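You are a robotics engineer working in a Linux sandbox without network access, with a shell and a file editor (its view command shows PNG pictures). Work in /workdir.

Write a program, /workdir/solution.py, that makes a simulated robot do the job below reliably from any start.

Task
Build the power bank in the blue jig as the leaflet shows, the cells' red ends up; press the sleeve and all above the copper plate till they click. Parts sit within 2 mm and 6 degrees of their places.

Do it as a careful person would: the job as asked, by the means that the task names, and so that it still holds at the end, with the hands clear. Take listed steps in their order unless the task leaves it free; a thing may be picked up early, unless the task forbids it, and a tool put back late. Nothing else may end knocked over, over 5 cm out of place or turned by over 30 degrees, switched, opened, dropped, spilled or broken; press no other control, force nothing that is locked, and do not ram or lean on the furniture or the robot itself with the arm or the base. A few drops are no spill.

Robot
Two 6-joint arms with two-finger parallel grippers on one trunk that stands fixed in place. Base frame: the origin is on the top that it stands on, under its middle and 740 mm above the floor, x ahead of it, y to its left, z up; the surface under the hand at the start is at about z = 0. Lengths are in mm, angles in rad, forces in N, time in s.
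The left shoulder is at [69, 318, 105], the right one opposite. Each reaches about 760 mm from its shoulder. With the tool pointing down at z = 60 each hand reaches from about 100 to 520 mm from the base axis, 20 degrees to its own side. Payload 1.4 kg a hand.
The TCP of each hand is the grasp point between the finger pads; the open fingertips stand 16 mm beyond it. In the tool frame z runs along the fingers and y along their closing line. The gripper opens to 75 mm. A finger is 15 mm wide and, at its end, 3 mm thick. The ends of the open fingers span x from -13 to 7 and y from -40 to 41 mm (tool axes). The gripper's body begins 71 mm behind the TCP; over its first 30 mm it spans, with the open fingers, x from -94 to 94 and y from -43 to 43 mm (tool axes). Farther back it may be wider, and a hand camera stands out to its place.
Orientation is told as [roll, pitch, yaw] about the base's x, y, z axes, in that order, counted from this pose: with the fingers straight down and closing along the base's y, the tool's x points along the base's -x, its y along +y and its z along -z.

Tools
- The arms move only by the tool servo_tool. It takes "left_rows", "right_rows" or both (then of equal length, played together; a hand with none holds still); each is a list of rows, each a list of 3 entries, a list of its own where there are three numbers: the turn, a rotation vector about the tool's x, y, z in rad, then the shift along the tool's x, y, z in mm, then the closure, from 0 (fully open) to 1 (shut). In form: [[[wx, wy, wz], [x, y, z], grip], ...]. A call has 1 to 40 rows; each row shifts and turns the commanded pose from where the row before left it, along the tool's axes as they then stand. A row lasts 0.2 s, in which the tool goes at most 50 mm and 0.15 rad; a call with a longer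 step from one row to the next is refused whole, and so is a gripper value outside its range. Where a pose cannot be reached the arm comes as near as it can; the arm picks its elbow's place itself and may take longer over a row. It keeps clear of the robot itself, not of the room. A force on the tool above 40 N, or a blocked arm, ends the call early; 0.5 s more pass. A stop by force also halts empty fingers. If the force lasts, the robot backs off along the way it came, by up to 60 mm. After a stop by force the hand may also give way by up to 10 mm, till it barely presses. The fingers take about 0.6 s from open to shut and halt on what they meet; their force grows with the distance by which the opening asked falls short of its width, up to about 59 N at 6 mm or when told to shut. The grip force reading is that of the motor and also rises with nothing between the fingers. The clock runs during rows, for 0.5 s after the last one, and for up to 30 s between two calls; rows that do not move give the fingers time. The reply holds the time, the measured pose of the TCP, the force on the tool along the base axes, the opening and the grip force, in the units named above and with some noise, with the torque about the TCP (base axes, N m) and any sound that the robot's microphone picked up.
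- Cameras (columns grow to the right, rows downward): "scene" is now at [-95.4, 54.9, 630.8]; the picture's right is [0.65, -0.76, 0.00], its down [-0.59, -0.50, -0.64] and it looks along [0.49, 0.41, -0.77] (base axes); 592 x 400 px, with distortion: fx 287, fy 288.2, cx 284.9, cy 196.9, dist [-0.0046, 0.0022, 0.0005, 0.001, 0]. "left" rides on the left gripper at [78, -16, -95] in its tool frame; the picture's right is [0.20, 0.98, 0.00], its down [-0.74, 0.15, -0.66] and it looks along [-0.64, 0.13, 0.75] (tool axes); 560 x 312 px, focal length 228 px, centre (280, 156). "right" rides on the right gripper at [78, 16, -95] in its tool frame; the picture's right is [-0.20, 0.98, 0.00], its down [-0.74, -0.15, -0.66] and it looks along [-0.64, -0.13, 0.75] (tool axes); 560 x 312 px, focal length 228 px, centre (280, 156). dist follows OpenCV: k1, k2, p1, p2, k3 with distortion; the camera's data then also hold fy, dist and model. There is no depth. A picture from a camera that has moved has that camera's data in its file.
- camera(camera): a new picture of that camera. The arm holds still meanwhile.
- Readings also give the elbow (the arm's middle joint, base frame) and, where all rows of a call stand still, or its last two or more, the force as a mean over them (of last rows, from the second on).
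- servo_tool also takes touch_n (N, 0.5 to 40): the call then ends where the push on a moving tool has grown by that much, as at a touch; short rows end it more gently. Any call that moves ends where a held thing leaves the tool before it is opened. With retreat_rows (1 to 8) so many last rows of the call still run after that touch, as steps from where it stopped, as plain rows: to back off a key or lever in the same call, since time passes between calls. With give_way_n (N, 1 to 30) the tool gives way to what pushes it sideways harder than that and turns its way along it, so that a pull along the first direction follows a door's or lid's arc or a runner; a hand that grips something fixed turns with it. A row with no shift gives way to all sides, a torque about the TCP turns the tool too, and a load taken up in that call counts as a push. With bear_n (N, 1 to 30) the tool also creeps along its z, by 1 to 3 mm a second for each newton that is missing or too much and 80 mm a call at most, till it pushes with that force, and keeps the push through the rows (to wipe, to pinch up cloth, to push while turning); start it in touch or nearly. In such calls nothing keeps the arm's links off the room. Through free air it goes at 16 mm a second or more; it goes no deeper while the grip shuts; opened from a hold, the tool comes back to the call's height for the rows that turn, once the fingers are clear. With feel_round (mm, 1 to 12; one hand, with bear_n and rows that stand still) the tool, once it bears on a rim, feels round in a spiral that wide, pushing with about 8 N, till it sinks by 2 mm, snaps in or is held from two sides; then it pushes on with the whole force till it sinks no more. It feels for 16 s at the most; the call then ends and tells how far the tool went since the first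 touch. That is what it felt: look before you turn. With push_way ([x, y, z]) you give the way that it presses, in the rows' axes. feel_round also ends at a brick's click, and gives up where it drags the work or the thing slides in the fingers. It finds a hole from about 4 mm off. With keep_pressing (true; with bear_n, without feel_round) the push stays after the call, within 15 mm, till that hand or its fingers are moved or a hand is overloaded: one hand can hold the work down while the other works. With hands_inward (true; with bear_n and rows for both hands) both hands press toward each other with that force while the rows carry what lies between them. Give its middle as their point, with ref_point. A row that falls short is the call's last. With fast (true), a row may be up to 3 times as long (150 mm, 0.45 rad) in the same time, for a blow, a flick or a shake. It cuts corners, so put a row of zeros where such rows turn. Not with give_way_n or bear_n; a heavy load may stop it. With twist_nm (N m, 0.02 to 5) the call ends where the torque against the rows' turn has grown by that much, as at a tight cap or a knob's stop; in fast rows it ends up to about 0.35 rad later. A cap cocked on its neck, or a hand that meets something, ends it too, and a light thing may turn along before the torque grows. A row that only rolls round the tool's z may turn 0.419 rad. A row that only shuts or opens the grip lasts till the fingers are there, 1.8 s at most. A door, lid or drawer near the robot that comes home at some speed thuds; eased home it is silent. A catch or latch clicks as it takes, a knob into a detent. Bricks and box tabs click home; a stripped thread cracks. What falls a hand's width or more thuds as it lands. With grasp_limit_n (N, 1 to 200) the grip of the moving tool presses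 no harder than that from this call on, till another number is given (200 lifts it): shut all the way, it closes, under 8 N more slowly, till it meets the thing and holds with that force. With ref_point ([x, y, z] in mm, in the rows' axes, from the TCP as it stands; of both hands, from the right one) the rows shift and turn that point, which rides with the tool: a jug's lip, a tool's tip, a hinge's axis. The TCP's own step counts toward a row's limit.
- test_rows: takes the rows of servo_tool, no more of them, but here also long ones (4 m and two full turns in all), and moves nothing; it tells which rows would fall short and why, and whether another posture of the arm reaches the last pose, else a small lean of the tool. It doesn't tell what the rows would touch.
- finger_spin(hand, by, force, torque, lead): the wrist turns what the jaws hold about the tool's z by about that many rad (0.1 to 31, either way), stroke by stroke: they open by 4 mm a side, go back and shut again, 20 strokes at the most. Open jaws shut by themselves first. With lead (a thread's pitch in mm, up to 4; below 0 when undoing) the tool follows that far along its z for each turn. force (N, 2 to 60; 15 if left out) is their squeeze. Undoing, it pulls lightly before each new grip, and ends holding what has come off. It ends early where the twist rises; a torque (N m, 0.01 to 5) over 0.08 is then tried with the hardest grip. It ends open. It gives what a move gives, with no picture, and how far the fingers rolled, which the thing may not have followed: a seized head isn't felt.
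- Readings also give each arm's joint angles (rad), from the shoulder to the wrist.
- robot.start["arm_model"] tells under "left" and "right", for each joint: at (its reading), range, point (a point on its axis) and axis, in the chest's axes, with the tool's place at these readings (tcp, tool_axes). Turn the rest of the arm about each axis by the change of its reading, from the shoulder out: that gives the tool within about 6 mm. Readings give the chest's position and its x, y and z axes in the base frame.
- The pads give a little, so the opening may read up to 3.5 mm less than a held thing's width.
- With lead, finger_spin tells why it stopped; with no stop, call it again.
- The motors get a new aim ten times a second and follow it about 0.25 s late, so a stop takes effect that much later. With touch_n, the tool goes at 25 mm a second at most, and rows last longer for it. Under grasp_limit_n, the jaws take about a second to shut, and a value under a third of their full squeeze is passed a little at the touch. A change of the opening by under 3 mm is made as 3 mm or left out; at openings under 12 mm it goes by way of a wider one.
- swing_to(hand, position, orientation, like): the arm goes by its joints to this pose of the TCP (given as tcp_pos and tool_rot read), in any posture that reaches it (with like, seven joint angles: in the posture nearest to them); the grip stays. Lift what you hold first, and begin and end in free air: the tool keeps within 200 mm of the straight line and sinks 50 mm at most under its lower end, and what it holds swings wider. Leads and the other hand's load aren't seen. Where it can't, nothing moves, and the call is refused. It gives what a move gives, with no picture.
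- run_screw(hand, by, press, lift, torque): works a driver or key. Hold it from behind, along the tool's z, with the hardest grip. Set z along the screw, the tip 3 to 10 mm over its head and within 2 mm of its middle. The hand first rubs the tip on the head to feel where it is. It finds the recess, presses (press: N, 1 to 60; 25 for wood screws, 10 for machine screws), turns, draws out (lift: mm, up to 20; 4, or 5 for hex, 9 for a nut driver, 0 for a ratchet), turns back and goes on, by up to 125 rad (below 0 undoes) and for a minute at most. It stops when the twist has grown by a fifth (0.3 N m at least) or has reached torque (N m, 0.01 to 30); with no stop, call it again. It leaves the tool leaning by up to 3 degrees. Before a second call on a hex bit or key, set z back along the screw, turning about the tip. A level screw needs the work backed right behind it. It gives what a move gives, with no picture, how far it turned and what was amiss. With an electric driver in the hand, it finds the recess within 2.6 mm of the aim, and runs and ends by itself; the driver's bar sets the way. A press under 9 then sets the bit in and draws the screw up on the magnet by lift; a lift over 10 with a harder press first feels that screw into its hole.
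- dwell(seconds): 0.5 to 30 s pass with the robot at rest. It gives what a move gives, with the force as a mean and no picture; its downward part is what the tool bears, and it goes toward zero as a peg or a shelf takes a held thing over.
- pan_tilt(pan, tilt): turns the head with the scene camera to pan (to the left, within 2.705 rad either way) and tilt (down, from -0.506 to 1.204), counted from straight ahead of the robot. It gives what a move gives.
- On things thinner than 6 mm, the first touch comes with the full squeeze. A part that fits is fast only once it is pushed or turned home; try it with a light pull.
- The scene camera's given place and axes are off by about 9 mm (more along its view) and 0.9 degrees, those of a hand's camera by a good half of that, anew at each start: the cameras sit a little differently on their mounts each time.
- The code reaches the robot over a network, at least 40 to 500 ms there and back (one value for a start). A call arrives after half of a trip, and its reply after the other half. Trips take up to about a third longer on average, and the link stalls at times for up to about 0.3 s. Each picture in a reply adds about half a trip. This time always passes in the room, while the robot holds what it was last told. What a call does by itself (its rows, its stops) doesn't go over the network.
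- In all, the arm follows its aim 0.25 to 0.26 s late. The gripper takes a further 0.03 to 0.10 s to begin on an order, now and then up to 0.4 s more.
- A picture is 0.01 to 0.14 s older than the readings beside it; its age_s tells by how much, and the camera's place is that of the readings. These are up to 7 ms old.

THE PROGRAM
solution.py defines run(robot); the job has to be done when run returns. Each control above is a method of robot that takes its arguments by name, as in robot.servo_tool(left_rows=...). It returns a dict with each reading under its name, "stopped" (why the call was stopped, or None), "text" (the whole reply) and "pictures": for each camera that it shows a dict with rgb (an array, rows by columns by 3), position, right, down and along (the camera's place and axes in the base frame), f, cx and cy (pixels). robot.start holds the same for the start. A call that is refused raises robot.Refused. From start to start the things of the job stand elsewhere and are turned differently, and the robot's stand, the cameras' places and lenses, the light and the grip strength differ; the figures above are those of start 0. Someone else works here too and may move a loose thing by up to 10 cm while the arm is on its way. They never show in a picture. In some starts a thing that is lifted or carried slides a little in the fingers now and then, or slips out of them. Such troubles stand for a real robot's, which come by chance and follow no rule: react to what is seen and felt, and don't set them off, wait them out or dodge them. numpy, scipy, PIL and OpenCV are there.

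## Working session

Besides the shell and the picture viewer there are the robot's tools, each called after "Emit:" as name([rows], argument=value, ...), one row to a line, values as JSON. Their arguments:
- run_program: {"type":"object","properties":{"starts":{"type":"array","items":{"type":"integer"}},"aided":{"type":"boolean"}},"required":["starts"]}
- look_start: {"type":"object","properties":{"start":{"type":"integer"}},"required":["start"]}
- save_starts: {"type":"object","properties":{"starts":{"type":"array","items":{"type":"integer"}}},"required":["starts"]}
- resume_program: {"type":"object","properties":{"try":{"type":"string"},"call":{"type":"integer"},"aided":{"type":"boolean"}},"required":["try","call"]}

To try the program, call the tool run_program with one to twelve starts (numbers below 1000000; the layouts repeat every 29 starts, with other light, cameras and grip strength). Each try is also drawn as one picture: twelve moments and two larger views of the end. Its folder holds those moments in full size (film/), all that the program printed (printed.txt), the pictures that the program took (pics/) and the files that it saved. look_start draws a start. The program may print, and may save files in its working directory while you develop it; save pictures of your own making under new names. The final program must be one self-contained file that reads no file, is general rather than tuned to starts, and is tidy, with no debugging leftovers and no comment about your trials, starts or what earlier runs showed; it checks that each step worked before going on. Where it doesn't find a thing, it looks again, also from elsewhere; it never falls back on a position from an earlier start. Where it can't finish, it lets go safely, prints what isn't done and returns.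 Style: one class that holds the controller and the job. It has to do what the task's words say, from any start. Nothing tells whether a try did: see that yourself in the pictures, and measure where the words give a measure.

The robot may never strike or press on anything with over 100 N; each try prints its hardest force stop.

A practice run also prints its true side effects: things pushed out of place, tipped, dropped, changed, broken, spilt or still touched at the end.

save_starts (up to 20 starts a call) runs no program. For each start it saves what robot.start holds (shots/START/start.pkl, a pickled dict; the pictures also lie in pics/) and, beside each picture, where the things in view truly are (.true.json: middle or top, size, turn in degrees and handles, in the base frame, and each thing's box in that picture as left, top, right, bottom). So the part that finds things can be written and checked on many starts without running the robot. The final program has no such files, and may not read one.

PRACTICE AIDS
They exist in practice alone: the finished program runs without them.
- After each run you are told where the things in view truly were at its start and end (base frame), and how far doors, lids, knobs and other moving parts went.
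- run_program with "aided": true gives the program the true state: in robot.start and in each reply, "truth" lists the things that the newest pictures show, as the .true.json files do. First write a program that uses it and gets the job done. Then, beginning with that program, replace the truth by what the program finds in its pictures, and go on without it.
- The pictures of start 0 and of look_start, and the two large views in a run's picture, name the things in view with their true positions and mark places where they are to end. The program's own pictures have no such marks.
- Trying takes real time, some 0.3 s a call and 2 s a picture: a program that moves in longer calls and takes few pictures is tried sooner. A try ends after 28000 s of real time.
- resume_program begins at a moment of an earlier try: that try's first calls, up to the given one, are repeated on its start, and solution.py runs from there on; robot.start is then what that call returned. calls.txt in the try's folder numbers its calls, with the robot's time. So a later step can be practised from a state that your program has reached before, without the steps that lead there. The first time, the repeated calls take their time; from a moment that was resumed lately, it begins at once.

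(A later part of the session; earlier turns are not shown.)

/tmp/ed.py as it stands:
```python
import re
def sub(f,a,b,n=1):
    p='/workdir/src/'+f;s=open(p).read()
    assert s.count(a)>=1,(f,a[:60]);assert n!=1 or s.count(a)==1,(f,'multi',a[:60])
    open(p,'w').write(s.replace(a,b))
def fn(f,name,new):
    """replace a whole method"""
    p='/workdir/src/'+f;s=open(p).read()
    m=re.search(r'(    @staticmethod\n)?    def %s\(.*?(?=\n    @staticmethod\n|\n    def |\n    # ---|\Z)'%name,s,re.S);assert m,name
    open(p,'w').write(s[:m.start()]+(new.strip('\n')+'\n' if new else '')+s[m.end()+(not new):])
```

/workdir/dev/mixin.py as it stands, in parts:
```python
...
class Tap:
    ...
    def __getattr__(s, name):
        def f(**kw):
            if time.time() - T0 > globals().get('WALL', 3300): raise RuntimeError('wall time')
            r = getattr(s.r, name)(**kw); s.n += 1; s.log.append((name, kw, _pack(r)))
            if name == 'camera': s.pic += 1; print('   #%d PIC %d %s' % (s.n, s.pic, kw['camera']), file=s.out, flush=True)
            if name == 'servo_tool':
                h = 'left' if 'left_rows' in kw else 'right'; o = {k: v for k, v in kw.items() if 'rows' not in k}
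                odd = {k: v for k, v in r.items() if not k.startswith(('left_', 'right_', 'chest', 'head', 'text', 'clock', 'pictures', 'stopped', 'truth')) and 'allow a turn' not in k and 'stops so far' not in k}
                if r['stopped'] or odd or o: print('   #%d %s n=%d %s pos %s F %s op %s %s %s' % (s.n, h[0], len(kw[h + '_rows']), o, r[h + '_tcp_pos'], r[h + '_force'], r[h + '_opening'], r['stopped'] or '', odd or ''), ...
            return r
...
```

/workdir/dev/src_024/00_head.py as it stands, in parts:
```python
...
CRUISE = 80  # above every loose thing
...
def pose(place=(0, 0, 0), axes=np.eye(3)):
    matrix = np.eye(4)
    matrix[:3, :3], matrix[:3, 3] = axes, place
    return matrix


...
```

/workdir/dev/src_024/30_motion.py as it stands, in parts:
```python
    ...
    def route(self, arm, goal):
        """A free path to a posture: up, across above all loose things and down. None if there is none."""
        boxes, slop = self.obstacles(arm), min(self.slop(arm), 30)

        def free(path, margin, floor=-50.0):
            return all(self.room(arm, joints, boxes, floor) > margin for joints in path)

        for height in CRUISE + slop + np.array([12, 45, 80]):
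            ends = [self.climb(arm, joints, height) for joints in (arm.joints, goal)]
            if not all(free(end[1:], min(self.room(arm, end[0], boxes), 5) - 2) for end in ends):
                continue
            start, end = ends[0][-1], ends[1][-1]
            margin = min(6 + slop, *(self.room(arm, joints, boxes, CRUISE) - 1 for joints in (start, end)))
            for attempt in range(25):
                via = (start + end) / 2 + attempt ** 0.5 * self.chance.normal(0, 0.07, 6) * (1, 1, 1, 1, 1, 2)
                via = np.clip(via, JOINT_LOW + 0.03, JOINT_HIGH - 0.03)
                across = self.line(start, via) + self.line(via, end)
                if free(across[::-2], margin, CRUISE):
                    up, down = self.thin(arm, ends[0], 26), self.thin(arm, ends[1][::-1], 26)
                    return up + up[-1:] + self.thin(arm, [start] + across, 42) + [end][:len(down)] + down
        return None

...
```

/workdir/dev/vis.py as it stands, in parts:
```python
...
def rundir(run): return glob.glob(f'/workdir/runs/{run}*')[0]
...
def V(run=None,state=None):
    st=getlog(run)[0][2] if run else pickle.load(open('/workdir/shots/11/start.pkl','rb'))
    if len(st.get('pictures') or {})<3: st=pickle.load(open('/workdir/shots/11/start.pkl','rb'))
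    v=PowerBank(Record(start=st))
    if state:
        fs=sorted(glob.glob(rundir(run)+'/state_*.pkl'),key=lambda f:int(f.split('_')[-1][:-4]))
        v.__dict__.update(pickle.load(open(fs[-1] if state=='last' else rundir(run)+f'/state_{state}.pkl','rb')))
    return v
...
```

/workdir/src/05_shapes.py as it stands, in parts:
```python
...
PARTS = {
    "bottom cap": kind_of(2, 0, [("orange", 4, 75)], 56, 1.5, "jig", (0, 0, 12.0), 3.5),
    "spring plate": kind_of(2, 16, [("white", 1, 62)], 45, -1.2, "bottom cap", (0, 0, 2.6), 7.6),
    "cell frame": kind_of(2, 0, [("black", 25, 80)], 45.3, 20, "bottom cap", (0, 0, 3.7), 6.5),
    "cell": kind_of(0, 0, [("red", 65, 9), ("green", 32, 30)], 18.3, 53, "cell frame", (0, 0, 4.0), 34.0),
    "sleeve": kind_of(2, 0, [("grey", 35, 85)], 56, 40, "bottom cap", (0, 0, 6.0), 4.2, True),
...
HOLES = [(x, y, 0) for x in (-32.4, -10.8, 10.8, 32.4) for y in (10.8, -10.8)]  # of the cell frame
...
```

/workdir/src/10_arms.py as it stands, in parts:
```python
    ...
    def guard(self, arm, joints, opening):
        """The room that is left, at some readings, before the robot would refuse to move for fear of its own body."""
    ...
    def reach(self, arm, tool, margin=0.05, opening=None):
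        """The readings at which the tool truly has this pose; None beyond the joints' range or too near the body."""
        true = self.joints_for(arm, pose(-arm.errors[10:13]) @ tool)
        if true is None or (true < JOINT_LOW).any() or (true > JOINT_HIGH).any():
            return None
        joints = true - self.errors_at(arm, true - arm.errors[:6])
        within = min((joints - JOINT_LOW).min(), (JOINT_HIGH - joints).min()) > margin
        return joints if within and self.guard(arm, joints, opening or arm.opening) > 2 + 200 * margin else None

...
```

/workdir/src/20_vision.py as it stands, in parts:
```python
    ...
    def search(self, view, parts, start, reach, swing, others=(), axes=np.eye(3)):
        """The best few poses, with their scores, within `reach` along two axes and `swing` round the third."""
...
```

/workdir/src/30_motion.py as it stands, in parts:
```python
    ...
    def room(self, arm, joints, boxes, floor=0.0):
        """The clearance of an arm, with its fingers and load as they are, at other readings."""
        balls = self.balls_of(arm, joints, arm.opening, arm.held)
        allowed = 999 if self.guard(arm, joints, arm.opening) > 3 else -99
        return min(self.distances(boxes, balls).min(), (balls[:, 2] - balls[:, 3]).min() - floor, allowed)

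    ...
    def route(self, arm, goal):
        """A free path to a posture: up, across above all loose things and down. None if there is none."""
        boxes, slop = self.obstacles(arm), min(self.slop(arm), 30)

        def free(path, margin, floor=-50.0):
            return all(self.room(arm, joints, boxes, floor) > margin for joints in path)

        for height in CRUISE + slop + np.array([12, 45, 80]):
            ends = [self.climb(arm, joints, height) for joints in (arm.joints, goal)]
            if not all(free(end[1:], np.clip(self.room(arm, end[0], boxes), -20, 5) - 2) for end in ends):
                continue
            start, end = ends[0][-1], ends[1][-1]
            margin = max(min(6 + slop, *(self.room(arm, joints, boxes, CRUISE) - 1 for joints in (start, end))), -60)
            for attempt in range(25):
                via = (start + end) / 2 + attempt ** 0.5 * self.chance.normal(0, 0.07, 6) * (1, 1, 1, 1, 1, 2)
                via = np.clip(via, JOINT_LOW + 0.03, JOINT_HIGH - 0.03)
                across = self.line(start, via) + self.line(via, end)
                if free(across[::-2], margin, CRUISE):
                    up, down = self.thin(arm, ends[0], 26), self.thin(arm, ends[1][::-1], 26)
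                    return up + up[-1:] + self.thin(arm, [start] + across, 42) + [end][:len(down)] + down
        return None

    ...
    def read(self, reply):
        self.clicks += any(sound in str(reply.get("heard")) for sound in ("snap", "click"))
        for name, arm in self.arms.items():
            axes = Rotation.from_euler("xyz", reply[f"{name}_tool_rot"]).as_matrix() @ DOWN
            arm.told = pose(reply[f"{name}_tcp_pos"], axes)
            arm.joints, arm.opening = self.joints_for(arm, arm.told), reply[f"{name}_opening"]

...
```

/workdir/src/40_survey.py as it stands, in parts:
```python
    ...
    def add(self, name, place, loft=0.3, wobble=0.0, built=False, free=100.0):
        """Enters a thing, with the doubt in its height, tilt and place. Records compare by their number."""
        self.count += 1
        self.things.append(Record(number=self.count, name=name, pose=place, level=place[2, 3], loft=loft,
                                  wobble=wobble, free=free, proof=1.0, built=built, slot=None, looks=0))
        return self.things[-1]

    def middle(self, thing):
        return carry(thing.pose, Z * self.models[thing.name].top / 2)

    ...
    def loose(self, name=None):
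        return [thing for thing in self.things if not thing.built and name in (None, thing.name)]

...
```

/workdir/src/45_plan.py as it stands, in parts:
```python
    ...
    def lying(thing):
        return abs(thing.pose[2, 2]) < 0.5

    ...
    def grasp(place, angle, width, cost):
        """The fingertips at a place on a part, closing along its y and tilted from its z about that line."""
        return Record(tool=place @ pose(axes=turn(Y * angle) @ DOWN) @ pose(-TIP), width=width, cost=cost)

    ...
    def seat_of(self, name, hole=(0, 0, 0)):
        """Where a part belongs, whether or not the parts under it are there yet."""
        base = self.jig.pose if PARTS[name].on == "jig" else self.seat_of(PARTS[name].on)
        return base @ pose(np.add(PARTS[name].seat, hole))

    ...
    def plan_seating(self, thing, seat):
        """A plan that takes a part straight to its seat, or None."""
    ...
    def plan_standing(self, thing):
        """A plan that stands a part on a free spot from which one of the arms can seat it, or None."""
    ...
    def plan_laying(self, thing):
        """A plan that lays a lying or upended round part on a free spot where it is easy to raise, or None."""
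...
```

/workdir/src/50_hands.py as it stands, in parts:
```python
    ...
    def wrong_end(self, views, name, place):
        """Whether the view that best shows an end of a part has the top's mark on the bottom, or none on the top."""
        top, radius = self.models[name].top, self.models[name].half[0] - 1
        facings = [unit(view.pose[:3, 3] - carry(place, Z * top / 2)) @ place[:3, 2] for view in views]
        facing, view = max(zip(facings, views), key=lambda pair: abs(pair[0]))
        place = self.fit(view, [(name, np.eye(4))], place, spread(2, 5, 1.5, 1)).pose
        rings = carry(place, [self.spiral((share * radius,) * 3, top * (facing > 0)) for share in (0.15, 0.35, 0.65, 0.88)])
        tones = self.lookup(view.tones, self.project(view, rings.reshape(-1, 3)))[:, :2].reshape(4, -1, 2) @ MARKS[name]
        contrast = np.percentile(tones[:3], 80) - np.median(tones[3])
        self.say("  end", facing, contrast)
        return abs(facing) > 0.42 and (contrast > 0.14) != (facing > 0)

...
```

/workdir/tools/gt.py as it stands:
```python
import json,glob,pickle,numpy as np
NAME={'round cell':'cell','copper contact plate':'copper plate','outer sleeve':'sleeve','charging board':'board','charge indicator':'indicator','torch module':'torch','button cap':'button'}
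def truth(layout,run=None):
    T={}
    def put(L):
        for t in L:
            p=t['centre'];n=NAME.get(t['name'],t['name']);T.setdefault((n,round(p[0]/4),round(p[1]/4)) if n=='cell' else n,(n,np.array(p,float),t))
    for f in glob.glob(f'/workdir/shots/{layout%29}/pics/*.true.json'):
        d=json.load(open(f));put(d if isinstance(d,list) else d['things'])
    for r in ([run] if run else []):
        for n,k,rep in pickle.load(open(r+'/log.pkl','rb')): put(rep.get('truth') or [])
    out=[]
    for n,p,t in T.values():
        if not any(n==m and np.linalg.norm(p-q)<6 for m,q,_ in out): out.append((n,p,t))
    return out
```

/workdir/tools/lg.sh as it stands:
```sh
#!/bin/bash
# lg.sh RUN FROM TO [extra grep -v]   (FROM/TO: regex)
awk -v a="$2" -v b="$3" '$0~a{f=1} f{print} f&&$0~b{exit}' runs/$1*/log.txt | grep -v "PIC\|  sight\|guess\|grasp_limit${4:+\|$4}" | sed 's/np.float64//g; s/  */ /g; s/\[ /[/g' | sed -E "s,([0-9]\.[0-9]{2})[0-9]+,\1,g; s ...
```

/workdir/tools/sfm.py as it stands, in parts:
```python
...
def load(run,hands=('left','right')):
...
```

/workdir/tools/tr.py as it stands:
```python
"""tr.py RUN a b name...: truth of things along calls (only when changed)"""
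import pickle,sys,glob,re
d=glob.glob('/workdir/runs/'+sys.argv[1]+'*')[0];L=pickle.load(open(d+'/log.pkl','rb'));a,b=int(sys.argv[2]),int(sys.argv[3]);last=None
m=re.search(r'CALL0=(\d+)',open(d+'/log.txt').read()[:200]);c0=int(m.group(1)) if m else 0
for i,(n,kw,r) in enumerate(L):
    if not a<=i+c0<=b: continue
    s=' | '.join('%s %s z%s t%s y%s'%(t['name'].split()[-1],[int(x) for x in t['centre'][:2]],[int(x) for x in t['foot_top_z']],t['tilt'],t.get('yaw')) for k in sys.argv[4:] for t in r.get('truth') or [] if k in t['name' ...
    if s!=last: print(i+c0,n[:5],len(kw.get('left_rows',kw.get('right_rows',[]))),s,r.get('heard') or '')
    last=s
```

```bash
cd /workdir && python - <<'EOF'
exec(open('/workdir/dev/vis.py').read())
v=V();D=pickle.load(open('/workdir/dev/body.pkl','rb'))
import collections;print(collections.Counter((d[2],d[3]) for d in D).most_common(6))
g=np.array([v.guard(v.arms[d[0]],d[1],75) for d in D]);y=np.array([d[2] for d in D])
for lo,hi in ((-99,-10),(-10,-5),(-5,0),(0,2),(2,4),(4,8),(8,12),(12,25),(25,999)):
    m=(g>lo)&(g<=hi);print(lo,hi,m.sum(),(y[m]!=0).mean().round(3))
EOF
(python tools/plans.py $(seq 0 2 28) > /tmp/p1.txt & python tools/plans.py $(seq 1 2 28) > /tmp/p2.txt; wait) 2>&1 | tail -5; cat /tmp/p1.txt /tmp/p2.txt | sort -n | python -c "
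import sys,re
for l in sys.stdin:
    h,*r=l.strip().split(' | ');h2=h.split('s ',1)
    r=[h2[1]]+r
    print(h2[0],[x for x in r if 'FAIL' in x or 'LYING' in x and 'butto' not in x or (m:=re.search(r':(\d+)',x)) and int(m.group(1))>14])"
```

```text
[((0, -1), 8499), ((1, 0), 3660), ((0, 0), 3660)]
-99 -10 54 0.944
-10 -5 534 0.888
-5 0 2789 0.721
0 2 1579 0.41
2 4 1339 0.229
4 8 1408 0.094
8 12 433 0.032
12 25 1223 0.011
25 999 6460 0.001
0 [259. 409.] 5 ['botto l+0:16']
1 [223.  49.] 6 ['botto l+16:21W', 'torch LYING']
2 [210. -47.] 11 ['botto FAIL[337.  18.]', 'sprin FAIL[ 242. -183.]', 'cell FAIL[357. 307.]', 'cell r+16:15', 'cell l-8:15']
3 [169. -51.] 13 ['botto FAIL[304. -60.]', 'sprin FAIL[ 191. -189.]', 'cell FAIL[ -9. 150.]']
4 [267. 164.] 6 ['botto l+0:16', 'cell LYING', 'torch FAIL[494. 145.]', 'indic FAIL[316. 275.]', 'port l+24:18']
5 [244. -35.] 6 ['botto l+0:20W', 'torch FAIL[ 525. -196.]']
6 [165. 150.] 7 ['botto l+0:15', 'torch FAIL[145. 321.]', 'indic FAIL[347. 198.]']
7 [ 173. -101.] 10 ['botto r+8:18W', 'indic r-24:24']
8 [305. -16.] 7 ['botto r+8:20W']
9 [206. -99.] 14 ['botto r+32:44W', 'cell FAIL[ 39. 154.]']
10 [ 176. -111.] 8 ['botto FAIL[ 381. -116.]', 'sprin FAIL[ 175. -251.]']
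11 [218. -34.] 7 ['botto l+0:19W', 'torch LYING']
12 [236. -19.] 7 ['botto l+0:19W', 'cell r-32:27']
13 [213. -67.] 9 ['botto FAIL[379. -17.]', 'sprin FAIL[ 239. -205.]', 'cell FAIL[404. 127.]']
14 [223. 199.] 7 ['botto l+0:16', 'torch FAIL[187. 157.]']
15 [244.  22.] 13 ['botto r+8:22W', 'cell l+8:16']
16 [223.  -1.] 11 ['botto l+0:19W', 'sprin FAIL[ 240. -140.]', 'cell FAIL[352. 330.]', 'torch FAIL[423. -45.]', 'indic FAIL[181. -46.]']
17 [293.  -1.] 6 ['botto l+0:17', 'cell l+0:15', 'cell r+24:15', 'cell l-8:15']
18 [330. -88.] 7 ['botto FAIL[336. -91.]', 'cell r+16:16', 'cell l+24:16', 'cell l+24:17', 'sleev l-16:15']
19 [252.  98.] 6 ['botto l+0:16', 'cell LYING', 'torch LYING']
20 [121. 118.] 5 ['botto r+16:28W', 'sprin FAIL[129. -22.]', 'torch FAIL[ 387. -120.]', 'indic FAIL[472. -73.]']
21 [213.  39.] 8 ['botto l+16:18', 'torch FAIL[418.  20.]']
22 [228. 107.] 7 ['botto l+0:16']
23 [226. -97.] 8 ['botto r+0:19W', 'cell LYING']
24 [294.  50.] 6 ['botto l+0:20W', 'cell LYING']
25 [ 150. -189.] 8 ['botto r+0:18W', 'sprin FAIL[ 181. -325.]', 'cell FAIL[373. 117.]', 'cell r+16:15', 'cell FAIL[142. 210.]', 'top FAIL[ 408. -121.]']
26 [ 213. -148.] 11 ['botto r-8:22W', 'cell r+24:15', 'cell l+32:17', 'cell l+32:20']
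27 [216.  11.] 14 ['botto l+0:16', 'cell l+8:16', 'cell l+8:15']
28 [186.   9.] 10 ['botto l-8:20W', 'cell l+8:15', 'torch FAIL[190. -35.]']
```

```bash
cd /workdir && cat > /tmp/e3.py <<'EOF'
exec(open('/tmp/ed.py').read())
sub('10_arms.py','> 2 + 200 * margin','> 3.5 + 200 * margin')
sub('30_motion.py','allowed = 999 if self.guard(arm, joints, arm.opening) > 3 else -99','allowed = 3 * (self.guard(arm, joints, arm.opening) - 3)')
sub('30_motion.py','np.clip(self.room(arm, end[0], boxes), -20, 5) - 2','min(self.room(arm, end[0], boxes), 5) - 2')
sub('30_motion.py','margin = max(min(6 + slop, *(self.room(arm, joints, boxes, CRUISE) - 1 for joints in (start, end))), -60)','margin = min(6 + slop, *(self.room(arm, joints, boxes, CRUISE) - 1 for joints in (start, end)))')
EOF
python /tmp/e3.py; cat tools/gt.py | cut -c1-200 | head -20; cat > tools/plan2.py <<'EOF'
"""plan2.py RUN name : plan for a part from the surveyed state of a run"""
exec(open('/workdir/dev/vis.py').read())
import re
def desc(pl):
    if not pl: return None
    t=pl.grasp.tool;til=np.degrees(np.arctan2(t[0,2]+t[1,2],-t[2,2]))
    return f'{pl.arm.name[0]}{til:+.0f}:{pl.cost:.0f} to {pl.put.place[:3,3].round()} {pl.put.place[2,2]:.1f}'
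for a in sys.argv[1:]:
    run,name=a.split(':');n=re.search(r'MARK (\d+) surveyed',open(rundir(run)+'/log.txt').read()).group(1)
    v=V(run,n);v.button_tried=False;v.dropped=set()
    for k in PARTS:
        if k==name: break
        for hole in (HOLES if k=='cell' else [(0,0,0)]):
            if v.loose(k): v.things.remove(v.loose(k)[0])
            v.stack.append(v.add(k,v.seat_of(k,hole),built=True))
    for th in v.loose(name):
        if name=='cell' and not v.lying(th): continue
        t0=time.time();p=v.plan_seating(th,v.seat_of(name,HOLES[0] if name=='cell' else (0,0,0)));s=None if p else v.plan_standing(th);t1=time.time();l=None if p or s else v.plan_laying(th)
        print(run,name,v.middle(th).round(),th.pose[:3,2].round(1),'seat',desc(p),'stand',desc(s),'lay',desc(l),'%.0fs %.0fs'%(t1-t0,time.time()-t1),flush=True)
EOF
python tools/plan2.py 024_start33:cell 024_start35:torch 024_start46:torch 024_start55:button "024_start61:cell frame" 024_start61:button 024_start48:torch 024_start40:button 024_start35:indicator
```

```text
import json,glob,pickle,numpy as np
NAME={'round cell':'cell','copper contact plate':'copper plate','outer sleeve':'sleeve','charging board':'board','charge indicator':'indicator','torch module':'torch','button cap':'button'}
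def truth(layout,run=None):
    T={}
    def put(L):
        for t in L:
            p=t['centre'];n=NAME.get(t['name'],t['name']);T.setdefault((n,round(p[0]/4),round(p[1]/4)) if n=='cell' else n,(n,np.array(p,float),t))
    for f in glob.glob(f'/workdir/shots/{layout%29}/pics/*.true.json'):
        d=json.load(open(f));put(d if isinstance(d,list) else d['things'])
    for r in ([run] if run else []):
        for n,k,rep in pickle.load(open(r+'/log.pkl','rb')): put(rep.get('truth') or [])
    out=[]
    for n,p,t in T.values():
        if not any(n==m and np.linalg.norm(p-q)<6 for m,q,_ in out): out.append((n,p,t))
    return out
024_start33 cell [  4. 144.   9.] [-0.7 -0.7  0. ] seat None stand None lay r-72:24 to [196.  63.   9.] 0.0 1s 3s
024_start35 torch [146. 321.   6.] [0. 0. 1.] seat l-32:29 to [269. 204.  94.] 1.0 stand None lay None 0s 0s
024_start46 torch [ 124. -190.    8.] [0. 0. 1.] seat r+8:7 to [268.   1.  94.] 1.0 stand None lay None 0s 0s
024_start55 button [ 168. -168.    5.] [-1.   0.1  0. ] seat None stand r-48:14 to [ 165. -183.    1.] 1.0 lay None 3s 0s
024_start61 cell frame [ -9. 150.  38.] [0. 0. 1.] seat l-8:8 to [211. -40.  16.] 1.0 stand None lay None 0s 0s
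024_start61 button [ 497. -191.   26.] [0. 0. 1.] seat None stand None lay None 1s 0s
024_start61 button [ 506. -334.    1.] [-0.4 -0.9  0. ] seat None stand None lay r-55:21 to [123. -40.   5.] 0.0 2s 3s
024_start48 torch [ 318. -261.    6.] [-0. -1.  0.] seat None stand None lay None 1s 2s
024_start48 torch [ 398. -180.    6.] [ 0. -1.  0.] seat None stand r-48:17 to [152. -70.   2.] 1.0 lay None 3s 0s
024_start40 button [ 251. -314.    6.] [-0.7 -0.7  0. ] seat None stand None lay r-72:14 to [123. -18.   5.] 0.0 2s 3s
024_start35 indicator [350. 197.  13.] [-0.3  0.4  0.8] seat l-16:8 to [261. 234.  94.] 1.0 stand None lay None 0s 0s
```

```bash
cd /workdir && cat tools/build.py | head -30; grep "MARK" runs/019_start29/log.txt | tail -4; python tools/build.py resume=019_start29:494 && python -m pyflakes solution.py 2>&1 | head
```

```text
"""build.py [final] [resume=RUN:CALL] [extra.py]"""
import sys,glob
s=''.join(open(f).read() for f in sorted(glob.glob('/workdir/src/[0-9]*.py')))
a=sys.argv[1:]
if 'final' in a:
    import re
    s=re.sub(r'(?m)^ *self\.(say|mark|show)\(.*\n','',s)
else:
    s+=open('/workdir/dev/mixin.py').read()
    for o in a:
        if o.startswith('resume='):
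            r,c=o[7:].split(':');s+=f"\nSTATE={glob.glob('/workdir/runs/'+r+'*')[0]+'/state_'+c+'.pkl'!r};CALL0={c}\n"
        if o.startswith('upto='): s+=f'\nUPTO={o[5:]}\n'
        if o.endswith('.py'): s+='\n'+open(o).read()
open('/workdir/solution.py','w').write(s);compile(s,'s','exec');print(len(s.splitlines()),'lines')
== MARK 1117 aimed button cpu 118 wall 3605
== MARK 1130 aimed button cpu 118 wall 3647
== MARK 1143 aimed button cpu 119 wall 3687
== MARK 1165 end cpu 119 wall 3743
2338 lines
python3.13: No module named pyflakes
```

Emit:
resume_program(try="019_start29", call=494, aided=true)

```text
start 29: the program ran to its end; ended at 1131 s after 176 calls; force stops 0; side effects: none; picture: runs/027_start29/film.png
truly, at the start (base frame, mm): bottom cap middle [365.0, 407.0, 5.0], turned -87.0 degrees; spring plate middle [271.0, 270.0, 18.0], turned -92.0 degrees; cell frame middle [366.0, 498.0, 38.0], turned 179.0 degrees; round cell middle [440.0, 686.0, 33.0], turned 8.0 degrees; round cell middle [390.0, 658.0, 33.0], turned -31.0 degrees; round cell middle [96.0, 573.0, 33.0], turned 85.0 degrees; round cell middle [151.0, 509.0, 33.0], turned -12.0 degrees; round cell middle [399.0, 610.0, 33.0], turned -20.0 degrees; round cell middle [347.0, 594.0, 33.0], turned 9.0 degrees; round cell middle [120.0, 746.0, 33.0], turned 31.0 degrees; copper contact plate middle [349.0, 267.0, 21.0], turned -92.0 degrees; outer sleeve middle [462.0, 578.0, 33.0], turned -82.0 degrees; charging board middle [427.0, 265.0, 21.0], turned -92.0 degrees; charge indicator middle [159.0, 454.0, 6.0], turned 107.0 degrees; torch module middle [491.0, 117.0, 6.0], turned -108.0 degrees; button cap middle [115.0, 164.0, 5.0], turned -119.0 degrees
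truly, at the end (base frame, mm): bottom cap middle [260.0, 410.0, 17.0], turned -90.0 degrees; outer sleeve middle [260.0, 410.0, 52.0], turned -89.0 degrees; charging board middle [260.0, 409.0, 97.0], turned -90.0 degrees; charge indicator middle [260.0, 434.0, 100.0], turned 67.0 degrees; torch module middle [268.0, 404.0, 100.0], turned -25.0 degrees; button cap middle [250.0, 398.0, 101.0], turned -99.0 degrees; top cap middle [260.0, 410.0, 94.0], turned -89.0 degrees; port cover middle [260.0, 379.0, 107.0], turned -90.0 degrees
```

```bash
cd /workdir && cat runs/027*/printed.txt | tail -5; W=125 tools/lg.sh 027 "" "XXX" "land\|stack\|explore\|rub\|load\|press\|aimed\|spot" | head -70
```

```text
CALL0=494
SHIFT button [119.66 158.4 4.96] ('left', (9.21), ([150. , 531.36, 0.84]), (0.98), ([0.85, 0. , -0.53]))
 stands [(0.78, 1.0), (0.78, 1.0), (0.78, 1.0), (0.82, 1.0), (0.61, -0.0), (0.82, 1.0), (0.78, 1.0), (0.78, 1.0), (0.62, 0.1)
 ground 3.4 4.07 1.5
 put 1.08
PLAN button left 3.62 [146.54 532.47 0. ] [0. 0. -1.] 27
 stands [(0.88, 1.0), (0.89, 1.0), (0.89, 1.0), (0.38, 0.1), (0.34, -0.0), (0.88, 1.0), (0.89, 1.0), (0.35, 0.1), (0.34, 0.0)
 ground 6.49 2.72 1.5
 touch [-0.09 0.08 -0.01 -0.95]
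 down 0.0 1.34
 #542 l n=3 {} pos [251.4, 403.7, 114.1] F [0.6, 0.1, 7.2] op 8.4 {'heard': 'snap'}
 check 0.79 0.79 43 [0.9 -2.19 -0.16 -0.26 -0.49 1. ] 0.81
== MARK 547 built button cpu 6 wall 112 rss 144
PLAN torch left 5.91 [492.37 115.32 0.63] [0.14 0. -0.99] 30
 stands [(0.66, 1.0), (0.66, 1.0), (0.66, 1.0), (0.35, 0.1), (0.44, 1.0), (0.66, 1.0), (0.66, 1.0), (0.44, 1.0), (0.28, 0.0)]
 end 0.86 0.54
 ground 5.18 0.58 0.69
 touch [0.14 -0.26 -0.84 -0.06]
 down 0.0 1.75
 #573 l n=3 {} pos [265.5, 410.2, 115.1] F [-0.6, -0.7, 11.0] op 11.5 {'heard': 'snap'}
 check 0.77 0.77 60 [0.52 -0.07 -0.06 -0.06 0.32 0.36] 0.76
== MARK 578 built torch cpu 9 wall 197 rss 145
PLAN indicator left 3.32 [160.29 453.75 1.29] [0. 0. -1.] 37
 stands [(0.58, 1.0), (0.57, 1.0), (0.57, 1.0), (0.28, 1.0), (0.59, 1.0), (0.56, 1.0), (0.56, 1.0), (0.54, 1.0), (0.27, 0.9)]
 end 0.91 0.26
 ground 4.97 1.76 0.48
 touch [-0.16 -0.48 0.1 -0.52]
 down 0.0 1.83
 #604 l n=3 {} pos [258.9, 442.1, 112.8] F [-1.0, -1.7, 12.0] op 18.5 {'heard': 'snap'}
 check 0.46 0.46 120 [0.67 0.57 -0.18 -0.01 0.08 -0.02] 0.47
== MARK 609 built indicator cpu 12 wall 284 rss 148
PLAN top cap left 6.74 [456.29 401.95 -0.52] [0. 0. -1.] 73
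 touch [-0.13 1.61 0.87 0.56]
 down 0.0 2.81
 #630 l n=3 {} pos [262.2, 420.5, 103.1] F [-2.3, 1.2, 12.6] op 55.0 {'heard': 'snap'}
 check 0.75 0.75 395 [-0.54 -0.51 0.32 0.03 0.09 1.28] 0.75
== MARK 635 built top cap cpu 14 wall 373 rss 149
PLAN port cover left 5.94 [424.36 169.15 15.16] [0. 0. -1.] 30
 touch [0.09 2.19 -0.66 -1.3 ]
 down 1.0 2.82
 tug [-0.02 1.09 2.53]
 check 0.93 0.93 56 [-0.18 2.82 0.28 0.62 0.17 2.95] 0.95
 #665 l n=3 {} pos [263.0, 380.7, 125.1] F [-1.6, 1.0, 17.2] op 0.0 {'heard': 'snap'}
 check 0.95 0.95 56 [-0.15 -0.57 -0.6 0.02 0.3 1.7 ] 0.94
== MARK 669 built port cover cpu 16 wall 449 rss 149
== MARK 670 end cpu 16 wall 451 rss 150
```

```bash
cd /workdir && cat > /tmp/e4.py <<'EOF'
exec(open('/tmp/ed.py').read())
sub('50_hands.py','''return abs(facing) > 0.42 and (contrast > 0.14) != (facing > 0)''','''return facing > 0.42 and contrast < 0.1 or facing < -0.42 and contrast > 0.18''')
EOF
python /tmp/e4.py; sed -i "s/'WALL', 3300/'WALL', 4400/" dev/mixin.py; python tools/build.py
cp /tmp/ed.py tools/ed.py; df -h /workdir | tail -1
```

```text
2336 lines
/dev/vda        252G   12G   70G  15% /
```

Emit:
run_program(starts=[62,64,75,47,77,84,90,31,69], aided=true)

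```text
start 62: the program ran to its end; ended at 1426 s after 621 calls; force stops 0; side effects: none; picture: runs/028_start62/film.png
truly, at the start (base frame, mm): bottom cap middle [366.0, 184.0, 5.0], turned -91.0 degrees; spring plate middle [284.0, 25.0, 18.0], turned -90.0 degrees; cell frame middle [423.0, 524.0, 38.0], turned -81.0 degrees; round cell middle [287.0, 575.0, 33.0], turned 54.0 degrees; round cell middle [208.0, 187.0, 33.0], turned 108.0 degrees; round cell middle [490.0, 296.0, 33.0], turned 80.0 degrees; round cell middle [183.0, 296.0, 33.0], turned -56.0 degrees; round cell middle [131.0, 446.0, 33.0], turned -75.0 degrees; round cell middle [111.0, 147.0, 33.0], turned -24.0 degrees; round cell middle [4.0, 146.0, 9.0], turned 132.0 degrees; copper contact plate middle [362.0, 25.0, 21.0], turned -90.0 degrees; outer sleeve middle [450.0, 390.0, 33.0], turned 66.0 degrees; charging board middle [440.0, 25.0, 21.0], turned -90.0 degrees; charge indicator middle [316.0, 275.0, 6.0], turned 163.0 degrees; torch module middle [494.0, 145.0, 6.0], turned 167.0 degrees; top cap middle [438.0, 194.0, 13.0], turned -91.0 degrees
truly, at the end (base frame, mm): torch module middle [494.0, 145.0, 6.0], turned 167.0 degrees; top cap middle [438.0, 194.0, 13.0], turned -91.0 degrees
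Not done: torch

start 64: the program ran to its end; ended at 1202 s after 729 calls; force stops 0; side effects: none; picture: runs/028_start64/film.png
truly, at the start (base frame, mm): bottom cap middle [353.0, 195.0, 5.0], turned -77.0 degrees; spring plate middle [184.0, 11.0, 18.0], turned -89.0 degrees; cell frame middle [279.0, 565.0, 38.0], turned -8.0 degrees; round cell middle [198.0, 182.0, 33.0], turned -170.0 degrees; round cell middle [429.0, 444.0, 33.0], turned 137.0 degrees; round cell middle [167.0, 416.0, 33.0], turned 107.0 degrees; round cell middle [101.0, 506.0, 33.0], turned -72.0 degrees; round cell middle [141.0, 181.0, 33.0], turned -84.0 degrees; round cell middle [339.0, 492.0, 33.0], turned -64.0 degrees; round cell middle [331.0, 415.0, 33.0], turned -159.0 degrees; round cell middle [381.0, 463.0, 33.0], turned -54.0 degrees; copper contact plate middle [262.0, 13.0, 21.0], turned -89.0 degrees; outer sleeve middle [415.0, 335.0, 33.0], turned -160.0 degrees; charging board middle [340.0, 14.0, 21.0], turned -89.0 degrees; charge indicator middle [347.0, 198.0, 9.0], turned 19.0 degrees; torch module middle [145.0, 321.0, 6.0], turned -62.0 degrees
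truly, at the end (base frame, mm): spring plate middle [138.0, -10.0, 8.0], turned -89.0 degrees; copper contact plate middle [256.0, 13.0, 21.0], turned -89.0 degrees; charging board middle [335.0, 14.0, 21.0], turned -89.0 degrees; port cover middle [335.0, -81.0, 20.0], turned -89.0 degrees
Not done: spring plate

start 75: the program ran to its end; ended at 1458 s after 581 calls; force stops 0; side effects: none; picture: runs/028_start75/film.png
truly, at the start (base frame, mm): bottom cap middle [372.0, 4.0, 5.0], turned -83.0 degrees; spring plate middle [312.0, -140.0, 18.0], turned -89.0 degrees; cell frame middle [361.0, 152.0, 38.0], turned -88.0 degrees; round cell middle [76.0, 137.0, 33.0], turned -141.0 degrees; round cell middle [443.0, -49.0, 33.0], turned 107.0 degrees; round cell middle [485.0, 10.0, 33.0], turned -121.0 degrees; round cell middle [358.0, 275.0, 33.0], turned -157.0 degrees; round cell middle [205.0, 128.0, 33.0], turned 133.0 degrees; round cell middle [443.0, 8.0, 33.0], turned 171.0 degrees; round cell middle [132.0, 180.0, 33.0], turned -178.0 degrees; round cell middle [177.0, 289.0, 33.0], turned -21.0 degrees; copper contact plate middle [390.0, -138.0, 21.0], turned -89.0 degrees; outer sleeve middle [447.0, 155.0, 33.0], turned -79.0 degrees; charging board middle [468.0, -136.0, 21.0], turned -89.0 degrees; charge indicator middle [372.0, -255.0, 14.0], turned -104.0 degrees; torch module middle [124.0, -187.0, 6.0], turned 156.0 degrees
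truly, at the end (base frame, mm): bottom cap middle [260.0, 10.0, 17.0], turned -90.0 degrees; cell frame middle [175.0, 5.0, 28.0], turned -108.0 degrees; round cell middle [327.0, 0.0, 15.0], turned -108.0 degrees; round cell middle [326.0, 21.0, 15.0], turned -134.0 degrees; round cell middle [148.0, -20.0, 11.0], turned 56.0 degrees; round cell middle [143.0, 8.0, 9.0], turned 79.0 degrees; round cell middle [325.0, 42.0, 16.0], turned 89.0 degrees; round cell middle [198.0, 32.0, 22.0], turned -59.0 degrees; round cell middle [197.0, 10.0, 20.0], turned 58.0 degrees; outer sleeve middle [260.0, 10.0, 52.0], turned -91.0 degrees; charging board middle [468.0, -136.0, 21.0], turned -89.0 degrees; charge indicator middle [372.0, -255.0, 14.0], turned -104.0 degrees; torch module middle [124.0, -187.0, 6.0], turned 156.0 degrees; top cap middle [116.0, 51.0, 13.0], turned 0.0 degrees
Not done: copper plate

start 47: the program ran to its end; ended at 1249 s after 690 calls; force stops 0; side effects: none; picture: runs/028_start47/film.png
truly, at the start (base frame, mm): bottom cap middle [336.0, -91.0, 5.0], turned -89.0 degrees; spring plate middle [296.0, -224.0, 18.0], turned -111.0 degrees; cell frame middle [419.0, 53.0, 38.0], turned 18.0 degrees; round cell middle [167.0, -100.0, 33.0], turned -27.0 degrees; round cell middle [171.0, -13.0, 33.0], turned 179.0 degrees; round cell middle [164.0, 158.0, 33.0], turned -164.0 degrees; round cell middle [488.0, 185.0, 33.0], turned -63.0 degrees; round cell middle [473.0, 127.0, 33.0], turned 126.0 degrees; round cell middle [131.0, 22.0, 33.0], turned -139.0 degrees; round cell middle [343.0, 119.0, 33.0], turned 31.0 degrees; round cell middle [114.0, -102.0, 33.0], turned -105.0 degrees; copper contact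 plate middle [369.0, -252.0, 21.0], turned -111.0 degrees; outer sleeve middle [404.0, 175.0, 33.0], turned 90.0 degrees; charging board middle [442.0, -280.0, 21.0], turned -111.0 degrees; charge indicator middle [233.0, -280.0, 11.0], turned 78.0 degrees; torch module middle [139.0, -152.0, 6.0], turned 113.0 degrees
truly, at the end (base frame, mm): bottom cap middle [260.0, -90.0, 17.0], turned -90.0 degrees; cell frame middle [260.0, -90.0, 54.0], turned 90.0 degrees; round cell middle [271.0, -58.0, 52.0], turned -37.0 degrees; round cell middle [249.0, -58.0, 52.0], turned 103.0 degrees; round cell middle [249.0, -101.0, 52.0], turned 125.0 degrees; round cell middle [248.0, -122.0, 52.0], turned -142.0 degrees; round cell middle [270.0, -123.0, 52.0], turned 78.0 degrees; round cell middle [249.0, -80.0, 52.0], turned -147.0 degrees; round cell middle [270.0, -101.0, 52.0], turned 39.0 degrees; round cell middle [271.0, -80.0, 52.0], turned -60.0 degrees; copper contact plate middle [260.0, -91.0, 90.0], turned -90.0 degrees; outer sleeve middle [260.0, -90.0, 52.0], turned 90.0 degrees; charging board middle [260.0, -91.0, 97.0], turned -91.0 degrees; charge indicator middle [260.0, -66.0, 100.0], turned -110.0 degrees; torch module middle [268.0, -96.0, 100.0], turned 141.0 degrees; top cap middle [260.0, -90.0, 94.0], turned -90.0 degrees
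Not done: port cover

start 77: the program ran to its end; ended at 1226 s after 521 calls; force stops 0; side effects: none; picture: runs/028_start77/film.png
truly, at the start (base frame, mm): bottom cap middle [357.0, 129.0, 5.0], turned 113.0 degrees; spring plate middle [269.0, -41.0, 18.0], turned -90.0 degrees; cell frame middle [452.0, 223.0, 38.0], turned -81.0 degrees; round cell middle [76.0, 91.0, 33.0], turned 98.0 degrees; round cell middle [194.0, 32.0, 33.0], turned -21.0 degrees; round cell middle [210.0, 464.0, 33.0], turned 8.0 degrees; round cell middle [205.0, 124.0, 33.0], turned 86.0 degrees; round cell middle [468.0, 302.0, 33.0], turned 148.0 degrees; round cell middle [122.0, 12.0, 33.0], turned 49.0 degrees; round cell middle [67.0, 454.0, 9.0], turned -4.0 degrees; round cell middle [380.0, 282.0, 33.0], turned 27.0 degrees; copper contact plate middle [347.0, -41.0, 21.0], turned -90.0 degrees; outer sleeve middle [438.0, 430.0, 33.0], turned 115.0 degrees; charging board middle [425.0, -40.0, 21.0], turned -90.0 degrees; charge indicator middle [347.0, 36.0, 6.0], turned 114.0 degrees; torch module middle [396.0, -178.0, 6.0], turned 1.0 degrees
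truly, at the end (base frame, mm): bottom cap middle [260.0, 110.0, 17.0], turned 90.0 degrees; cell frame middle [260.0, 110.0, 54.0], turned -90.0 degrees; outer sleeve middle [438.0, 430.0, 33.0], turned 115.0 degrees; top cap middle [472.0, 109.0, 13.0], turned -86.0 degrees; cell holder middle [260.0, 295.0, 10.0], turned -90.0 degrees
Not done: cell

start 84: the program ran to its end; ended at 910 s after 415 calls; force stops 0; side effects: none; picture: runs/028_start84/film.png
truly, at the start (base frame, mm): bottom cap middle [345.0, -125.0, 5.0], turned 96.0 degrees; spring plate middle [230.0, -288.0, 18.0], turned -90.0 degrees; cell frame middle [370.0, 126.0, 38.0], turned -13.0 degrees; round cell middle [210.0, -134.0, 33.0], turned 81.0 degrees; round cell middle [123.0, -83.0, 33.0], turned 164.0 degrees; round cell middle [404.0, 255.0, 33.0], turned -177.0 degrees; round cell middle [164.0, 64.0, 33.0], turned 45.0 degrees; round cell middle [125.0, 200.0, 33.0], turned 45.0 degrees; round cell middle [367.0, 208.0, 33.0], turned 129.0 degrees; round cell middle [210.0, -79.0, 33.0], turned 162.0 degrees; round cell middle [104.0, -152.0, 33.0], turned 134.0 degrees; copper contact plate middle [308.0, -287.0, 21.0], turned -90.0 degrees; outer sleeve middle [460.0, 75.0, 33.0], turned -90.0 degrees; charging board middle [386.0, -286.0, 21.0], turned -90.0 degrees; charge indicator middle [357.0, -45.0, 6.0], turned 90.0 degrees; button cap middle [166.0, -166.0, 5.0], turned 72.0 degrees
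truly, at the end (base frame, mm): bottom cap middle [260.0, -90.0, 17.0], turned 90.0 degrees; cell frame middle [260.0, -90.0, 54.0], turned -90.0 degrees; round cell middle [250.0, -58.0, 52.0], turned 34.0 degrees; round cell middle [271.0, -80.0, 52.0], turned -161.0 degrees; round cell middle [250.0, -123.0, 52.0], turned 109.0 degrees; round cell middle [271.0, -101.0, 52.0], turned 57.0 degrees; round cell middle [271.0, -123.0, 52.0], turned 14.0 degrees; round cell middle [250.0, -101.0, 52.0], turned 88.0 degrees; round cell middle [271.0, -58.0, 52.0], turned 151.0 degrees; round cell middle [250.0, -80.0, 52.0], turned 166.0 degrees; copper contact plate middle [260.0, -90.0, 90.0], turned 90.0 degrees; outer sleeve middle [260.0, -90.0, 52.0], turned -90.0 degrees; charging board middle [260.0, -90.0, 97.0], turned -90.0 degrees; charge indicator middle [357.0, -45.0, 6.0], turned 90.0 degrees; button cap middle [250.0, -101.0, 101.0], turned 51.0 degrees; top cap middle [436.0, -97.0, 13.0], turned 94.0 degrees
Not done: torch

start 90: the program ran to its end; ended at 1405 s after 653 calls; force stops 0; side effects: none; picture: runs/028_start90/film.png
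truly, at the start (base frame, mm): bottom cap middle [304.0, -60.0, 5.0], turned -90.0 degrees; spring plate middle [191.0, -189.0, 18.0], turned -88.0 degrees; cell frame middle [-9.0, 150.0, 38.0], turned 40.0 degrees; round cell middle [97.0, -4.0, 33.0], turned -177.0 degrees; round cell middle [314.0, 45.0, 33.0], turned -66.0 degrees; round cell middle [106.0, 68.0, 33.0], turned -163.0 degrees; round cell middle [126.0, 154.0, 33.0], turned 96.0 degrees; round cell middle [376.0, 43.0, 33.0], turned -68.0 degrees; round cell middle [144.0, -51.0, 33.0], turned -164.0 degrees; round cell middle [325.0, 253.0, 33.0], turned -21.0 degrees; round cell middle [349.0, 326.0, 33.0], turned 39.0 degrees; copper contact plate middle [269.0, -187.0, 21.0], turned -88.0 degrees; outer sleeve middle [338.0, 142.0, 33.0], turned 134.0 degrees; charging board middle [347.0, -185.0, 21.0], turned -88.0 degrees; charge indicator middle [75.0, -132.0, 6.0], turned -60.0 degrees; torch module middle [298.0, -346.0, 6.0], turned 93.0 degrees
truly, at the end (base frame, mm): bottom cap middle [210.0, -40.0, 17.0], turned -90.0 degrees; cell frame middle [210.0, -41.0, 54.0], turned 90.0 degrees; round cell middle [199.0, -8.0, 52.0], turned -109.0 degrees; round cell middle [220.0, -30.0, 52.0], turned -9.0 degrees; round cell middle [199.0, -30.0, 52.0], turned 171.0 degrees; round cell middle [199.0, -73.0, 52.0], turned 79.0 degrees; round cell middle [220.0, -51.0, 52.0], turned -36.0 degrees; round cell middle [220.0, -8.0, 52.0], turned -173.0 degrees; round cell middle [199.0, -51.0, 52.0], turned -77.0 degrees; round cell middle [220.0, -73.0, 52.0], turned -45.0 degrees; copper contact plate middle [210.0, -41.0, 90.0], turned -90.0 degrees; outer sleeve middle [210.0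, -40.0, 52.0], turned 91.0 degrees; charging board middle [210.0, -41.0, 97.0], turned -91.0 degrees; charge indicator middle [75.0, -132.0, 6.0], turned -60.0 degrees; torch module middle [298.0, -346.0, 6.0], turned 93.0 degrees; top cap middle [418.0, -42.0, 13.0], turned -96.0 degrees
Not done: button

start 31: the program ran to its end; ended at 1154 s after 674 calls; force stops 0; side effects: none; picture: runs/028_start31/film.png
truly, at the start (base frame, mm): bottom cap middle [337.0, 18.0, 5.0], turned -94.0 degrees; spring plate middle [242.0, -183.0, 18.0], turned -84.0 degrees; cell frame middle [357.0, 307.0, 38.0], turned 88.0 degrees; round cell middle [347.0, 193.0, 33.0], turned 12.0 degrees; round cell middle [139.0, -66.0, 33.0], turned -118.0 degrees; round cell middle [98.0, 138.0, 33.0], turned 143.0 degrees; round cell middle [167.0, 326.0, 33.0], turned -171.0 degrees; round cell middle [427.0, 268.0, 33.0], turned -83.0 degrees; round cell middle [390.0, 166.0, 33.0], turned -14.0 degrees; round cell middle [349.0, 147.0, 33.0], turned -80.0 degrees; round cell middle [190.0, -36.0, 33.0], turned 170.0 degrees; copper contact plate middle [319.0, -175.0, 21.0], turned -84.0 degrees; outer sleeve middle [460.0, 175.0, 33.0], turned -90.0 degrees; charging board middle [397.0, -167.0, 21.0], turned -84.0 degrees; charge indicator middle [171.0, -191.0, 6.0], turned 48.0 degrees; torch module middle [330.0, -83.0, 6.0], turned -32.0 degrees
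truly, at the end (base frame, mm): bottom cap middle [260.0, 10.0, 17.0], turned -90.0 degrees; cell frame middle [260.0, 10.0, 54.0], turned -90.0 degrees; round cell middle [249.0, 21.0, 52.0], turned -69.0 degrees; round cell middle [249.0, 42.0, 52.0], turned -56.0 degrees; round cell middle [249.0, -1.0, 52.0], turned 124.0 degrees; round cell middle [249.0, -22.0, 52.0], turned -13.0 degrees; copper contact plate middle [260.0, 10.0, 90.0], turned -91.0 degrees; outer sleeve middle [260.0, 10.0, 52.0], turned -90.0 degrees; charging board middle [260.0, 10.0, 97.0], turned -91.0 degrees; charge indicator middle [260.0, 35.0, 100.0], turned 107.0 degrees; button cap middle [250.0, -1.0, 101.0], turned 56.0 degrees; top cap middle [260.0, 10.0, 94.0], turned -90.0 degrees

start 69: the program ran to its end; ended at 1696 s after 816 calls; force stops 0; side effects: none; picture: runs/028_start69/film.png
truly, at the start (base frame, mm): bottom cap middle [281.0, 6.0, 5.0], turned -91.0 degrees; spring plate middle [231.0, -173.0, 18.0], turned -92.0 degrees; cell frame middle [308.0, 293.0, 38.0], turned -89.0 degrees; round cell middle [472.0, 250.0, 33.0], turned 80.0 degrees; round cell middle [318.0, 94.0, 33.0], turned 111.0 degrees; round cell middle [95.0, 8.0, 33.0], turned -47.0 degrees; round cell middle [124.0, 70.0, 33.0], turned 70.0 degrees; round cell middle [209.0, 365.0, 33.0], turned -18.0 degrees; round cell middle [115.0, -40.0, 33.0], turned -118.0 degrees; round cell middle [298.0, 150.0, 33.0], turned -54.0 degrees; round cell middle [66.0, 61.0, 33.0], turned -138.0 degrees; copper contact plate middle [308.0, -176.0, 21.0], turned -92.0 degrees; outer sleeve middle [405.0, 154.0, 33.0], turned -86.0 degrees; charging board middle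 [386.0, -180.0, 21.0], turned -92.0 degrees; charge indicator middle [141.0, -121.0, 6.0], turned 106.0 degrees; torch module middle [229.0, -82.0, 6.0], turned 10.0 degrees
truly, at the end (base frame, mm): bottom cap middle [210.0, 10.0, 17.0], turned -90.0 degrees; round cell middle [221.0, -22.0, 52.0], turned 13.0 degrees; round cell middle [221.0, 21.0, 52.0], turned -33.0 degrees; round cell middle [221.0, 0.0, 52.0], turned -146.0 degrees; copper contact plate middle [210.0, 10.0, 90.0], turned -91.0 degrees; outer sleeve middle [210.0, 10.0, 52.0], turned -90.0 degrees; charging board middle [210.0, 10.0, 97.0], turned -91.0 degrees; charge indicator middle [210.0, 35.0, 100.0], turned 122.0 degrees; torch module middle [218.0, 5.0, 100.0], turned 67.0 degrees; top cap middle [210.0, 10.0, 94.0], turned -90.0 degrees; port cover middle [210.0, -20.0, 107.0], turned -90.0 degrees; rubber keymat middle [268.0, -368.0, 18.0], turned -90.0 degrees
```

```bash
cd /workdir; F="land\|stack\|explore\|rub\|aimed\|NEW"; W=150 tools/lg.sh 028_start75 "PLAN sleeve" "PLAN copper" "$F" | head -30; python tools/tr.py 028_start75 250 420 frame sleeve | awk 'NR<24' | cut -c1-120
```

```text
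PLAN sleeve left 8.5 [449.23 154.52 -1.15] [0.14 0. -0.99] 73
 spot sleeve 0.42 0.92 [0.07 0.11 0. 0.05 0.88 -0.96]
 spot sleeve 0.38 0.95 [-0.02 0.1 0.02 0.19 0.39 -1.01]
 load sleeve 0.34 636 [0.22 -0.47 -0.28 -0.39 -0.38 2.41] wide 0.37 637 [0.5 -0.4 0.11 -0.86 -0.2 4. ]
 load sleeve 0.28 629 [1.25 2.25 -0.1 0.39 -0.34 1.28] wide 0.34 656 [0.13 2.78 0.12 -0.26 0.04 3.66]
 touch [0.02 -4.52 2.83 42.45]
 down 0.0 46.65
 AGAIN sleeve
 load sleeve 0.2 583 [0.82 2.51 -0.19 2.19 -0.45 1.12] wide 0.36 634 [0.41 5.93 0.09 0.25 -0.07 3.29]
 SLID
 touch [-0.21 -10.35 -3.57 35.07]
 down 0.0 39.27
 AGAIN sleeve
 load sleeve 0.27 612 [0.45 1.91 -1.17 1.74 -0.48 -0.12] wide 0.37 588 [1. 5.08 -1.03 0.98 -0.56 -1.69]
 touch [0.17 10.71 -5.08 6.36]
 down 0.0 10.56
 AGAIN sleeve
 load sleeve 0.39 603 [0.26 2.73 -1.06 1.08 -0.48 -0.46] wide 0.42 591 [0.36 4.54 -0.97 0.92 -0.4 -1.93]
 touch [0.3 9.04 -2.93 8.69]
 down 0.0 12.89
 AGAIN sleeve
 load sleeve 0.39 605 [0.4 2.78 -1.05 1.13 -0.53 -0.47] wide 0.4 592 [0.47 4.27 -0.19 0.49 -0.11 -1.18]
 touch [0.37 8.72 -2.88 8.89]
 down 0.0 13.09
 AGAIN sleeve
 load sleeve 0.32 617 [0.43 1.3 -1.09 1.56 -0.45 -0.04] wide 0.43 590 [0.27 4.52 -0.97 0.93 -0.37 -2.02]
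 SLID
 touch [0.32 7.43 -1.27 11.83]
 down 0.0 16.03
 AGAIN sleeve
250 camer 0 frame [260,11] z[16,92] t0 y-90 | sleeve [447,155] z[0,65] t0 y-79 
263 servo 5 frame [260,11] z[16,91] t0 y-90 | sleeve [447,155] z[0,65] t0 y-79 
264 servo 16 frame [263,9] z[16,95] t4 y-90 | sleeve [447,155] z[0,65] t0 y-79 
265 servo 13 frame [260,9] z[16,91] t0 y-90 | sleeve [447,155] z[0,65] t0 y-79 
267 servo 1 frame [263,9] z[16,94] t4 y-90 | sleeve [447,155] z[0,65] t0 y-79 
268 servo 4 frame [260,9] z[16,92] t0 y-90 | sleeve [447,155] z[0,65] t0 y-79 
285 servo 5 frame [260,9] z[16,91] t0 y-90 | sleeve [447,155] z[0,65] t0 y-79 
286 servo 16 frame [260,9] z[16,92] t0 y-90 | sleeve [447,155] z[0,65] t0 y-79 
287 servo 15 frame [259,9] z[16,91] t0 y-90 | sleeve [447,155] z[0,65] t0 y-79 
288 servo 2 frame [260,10] z[16,91] t0 y-90 | sleeve [447,155] z[0,65] t0 y-79 
289 servo 1 frame [259,9] z[16,91] t0 y-90 | sleeve [447,155] z[0,65] t0 y-79 
290 servo 5 frame [259,9] z[16,92] t0 y-90 | sleeve [447,155] z[0,65] t0 y-79 
305 servo 5 frame [260,10] z[16,91] t0 y-90 | sleeve [447,155] z[0,65] t0 y-79 
306 servo 14 frame [259,10] z[16,91] t0 y-90 | sleeve [447,155] z[0,65] t0 y-79 
308 servo 1 frame [261,10] z[16,92] t2 y-90 | sleeve [447,155] z[0,65] t0 y-79 
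309 servo 5 frame [260,10] z[16,92] t0 y-90 | sleeve [447,155] z[0,65] t0 y-79 
325 servo 16 frame [265,10] z[16,97] t8 y-90 | sleeve [447,155] z[0,65] t0 y-79 
326 servo 15 frame [260,10] z[16,91] t0 y-90 | sleeve [447,155] z[0,65] t0 y-79 
368 servo 16 frame [261,11] z[16,92] t1 y-90 | sleeve [447,155] z[0,65] t0 y-79 
369 servo 12 frame [260,11] z[16,91] t0 y-90 | sleeve [447,155] z[0,65] t0 y-79 
382 servo 1 frame [260,11] z[16,91] t0 y-90 | sleeve [449,155] z[0,65] t0 y-79 
383 servo 10 frame [260,11] z[16,91] t0 y-90 | sleeve [447,155] z[88,153] t0 y-79 
384 servo 9 frame [218,10] z[19,87] t70 y-90 | sleeve [258,4] z[91,156] t0 y-90 
```

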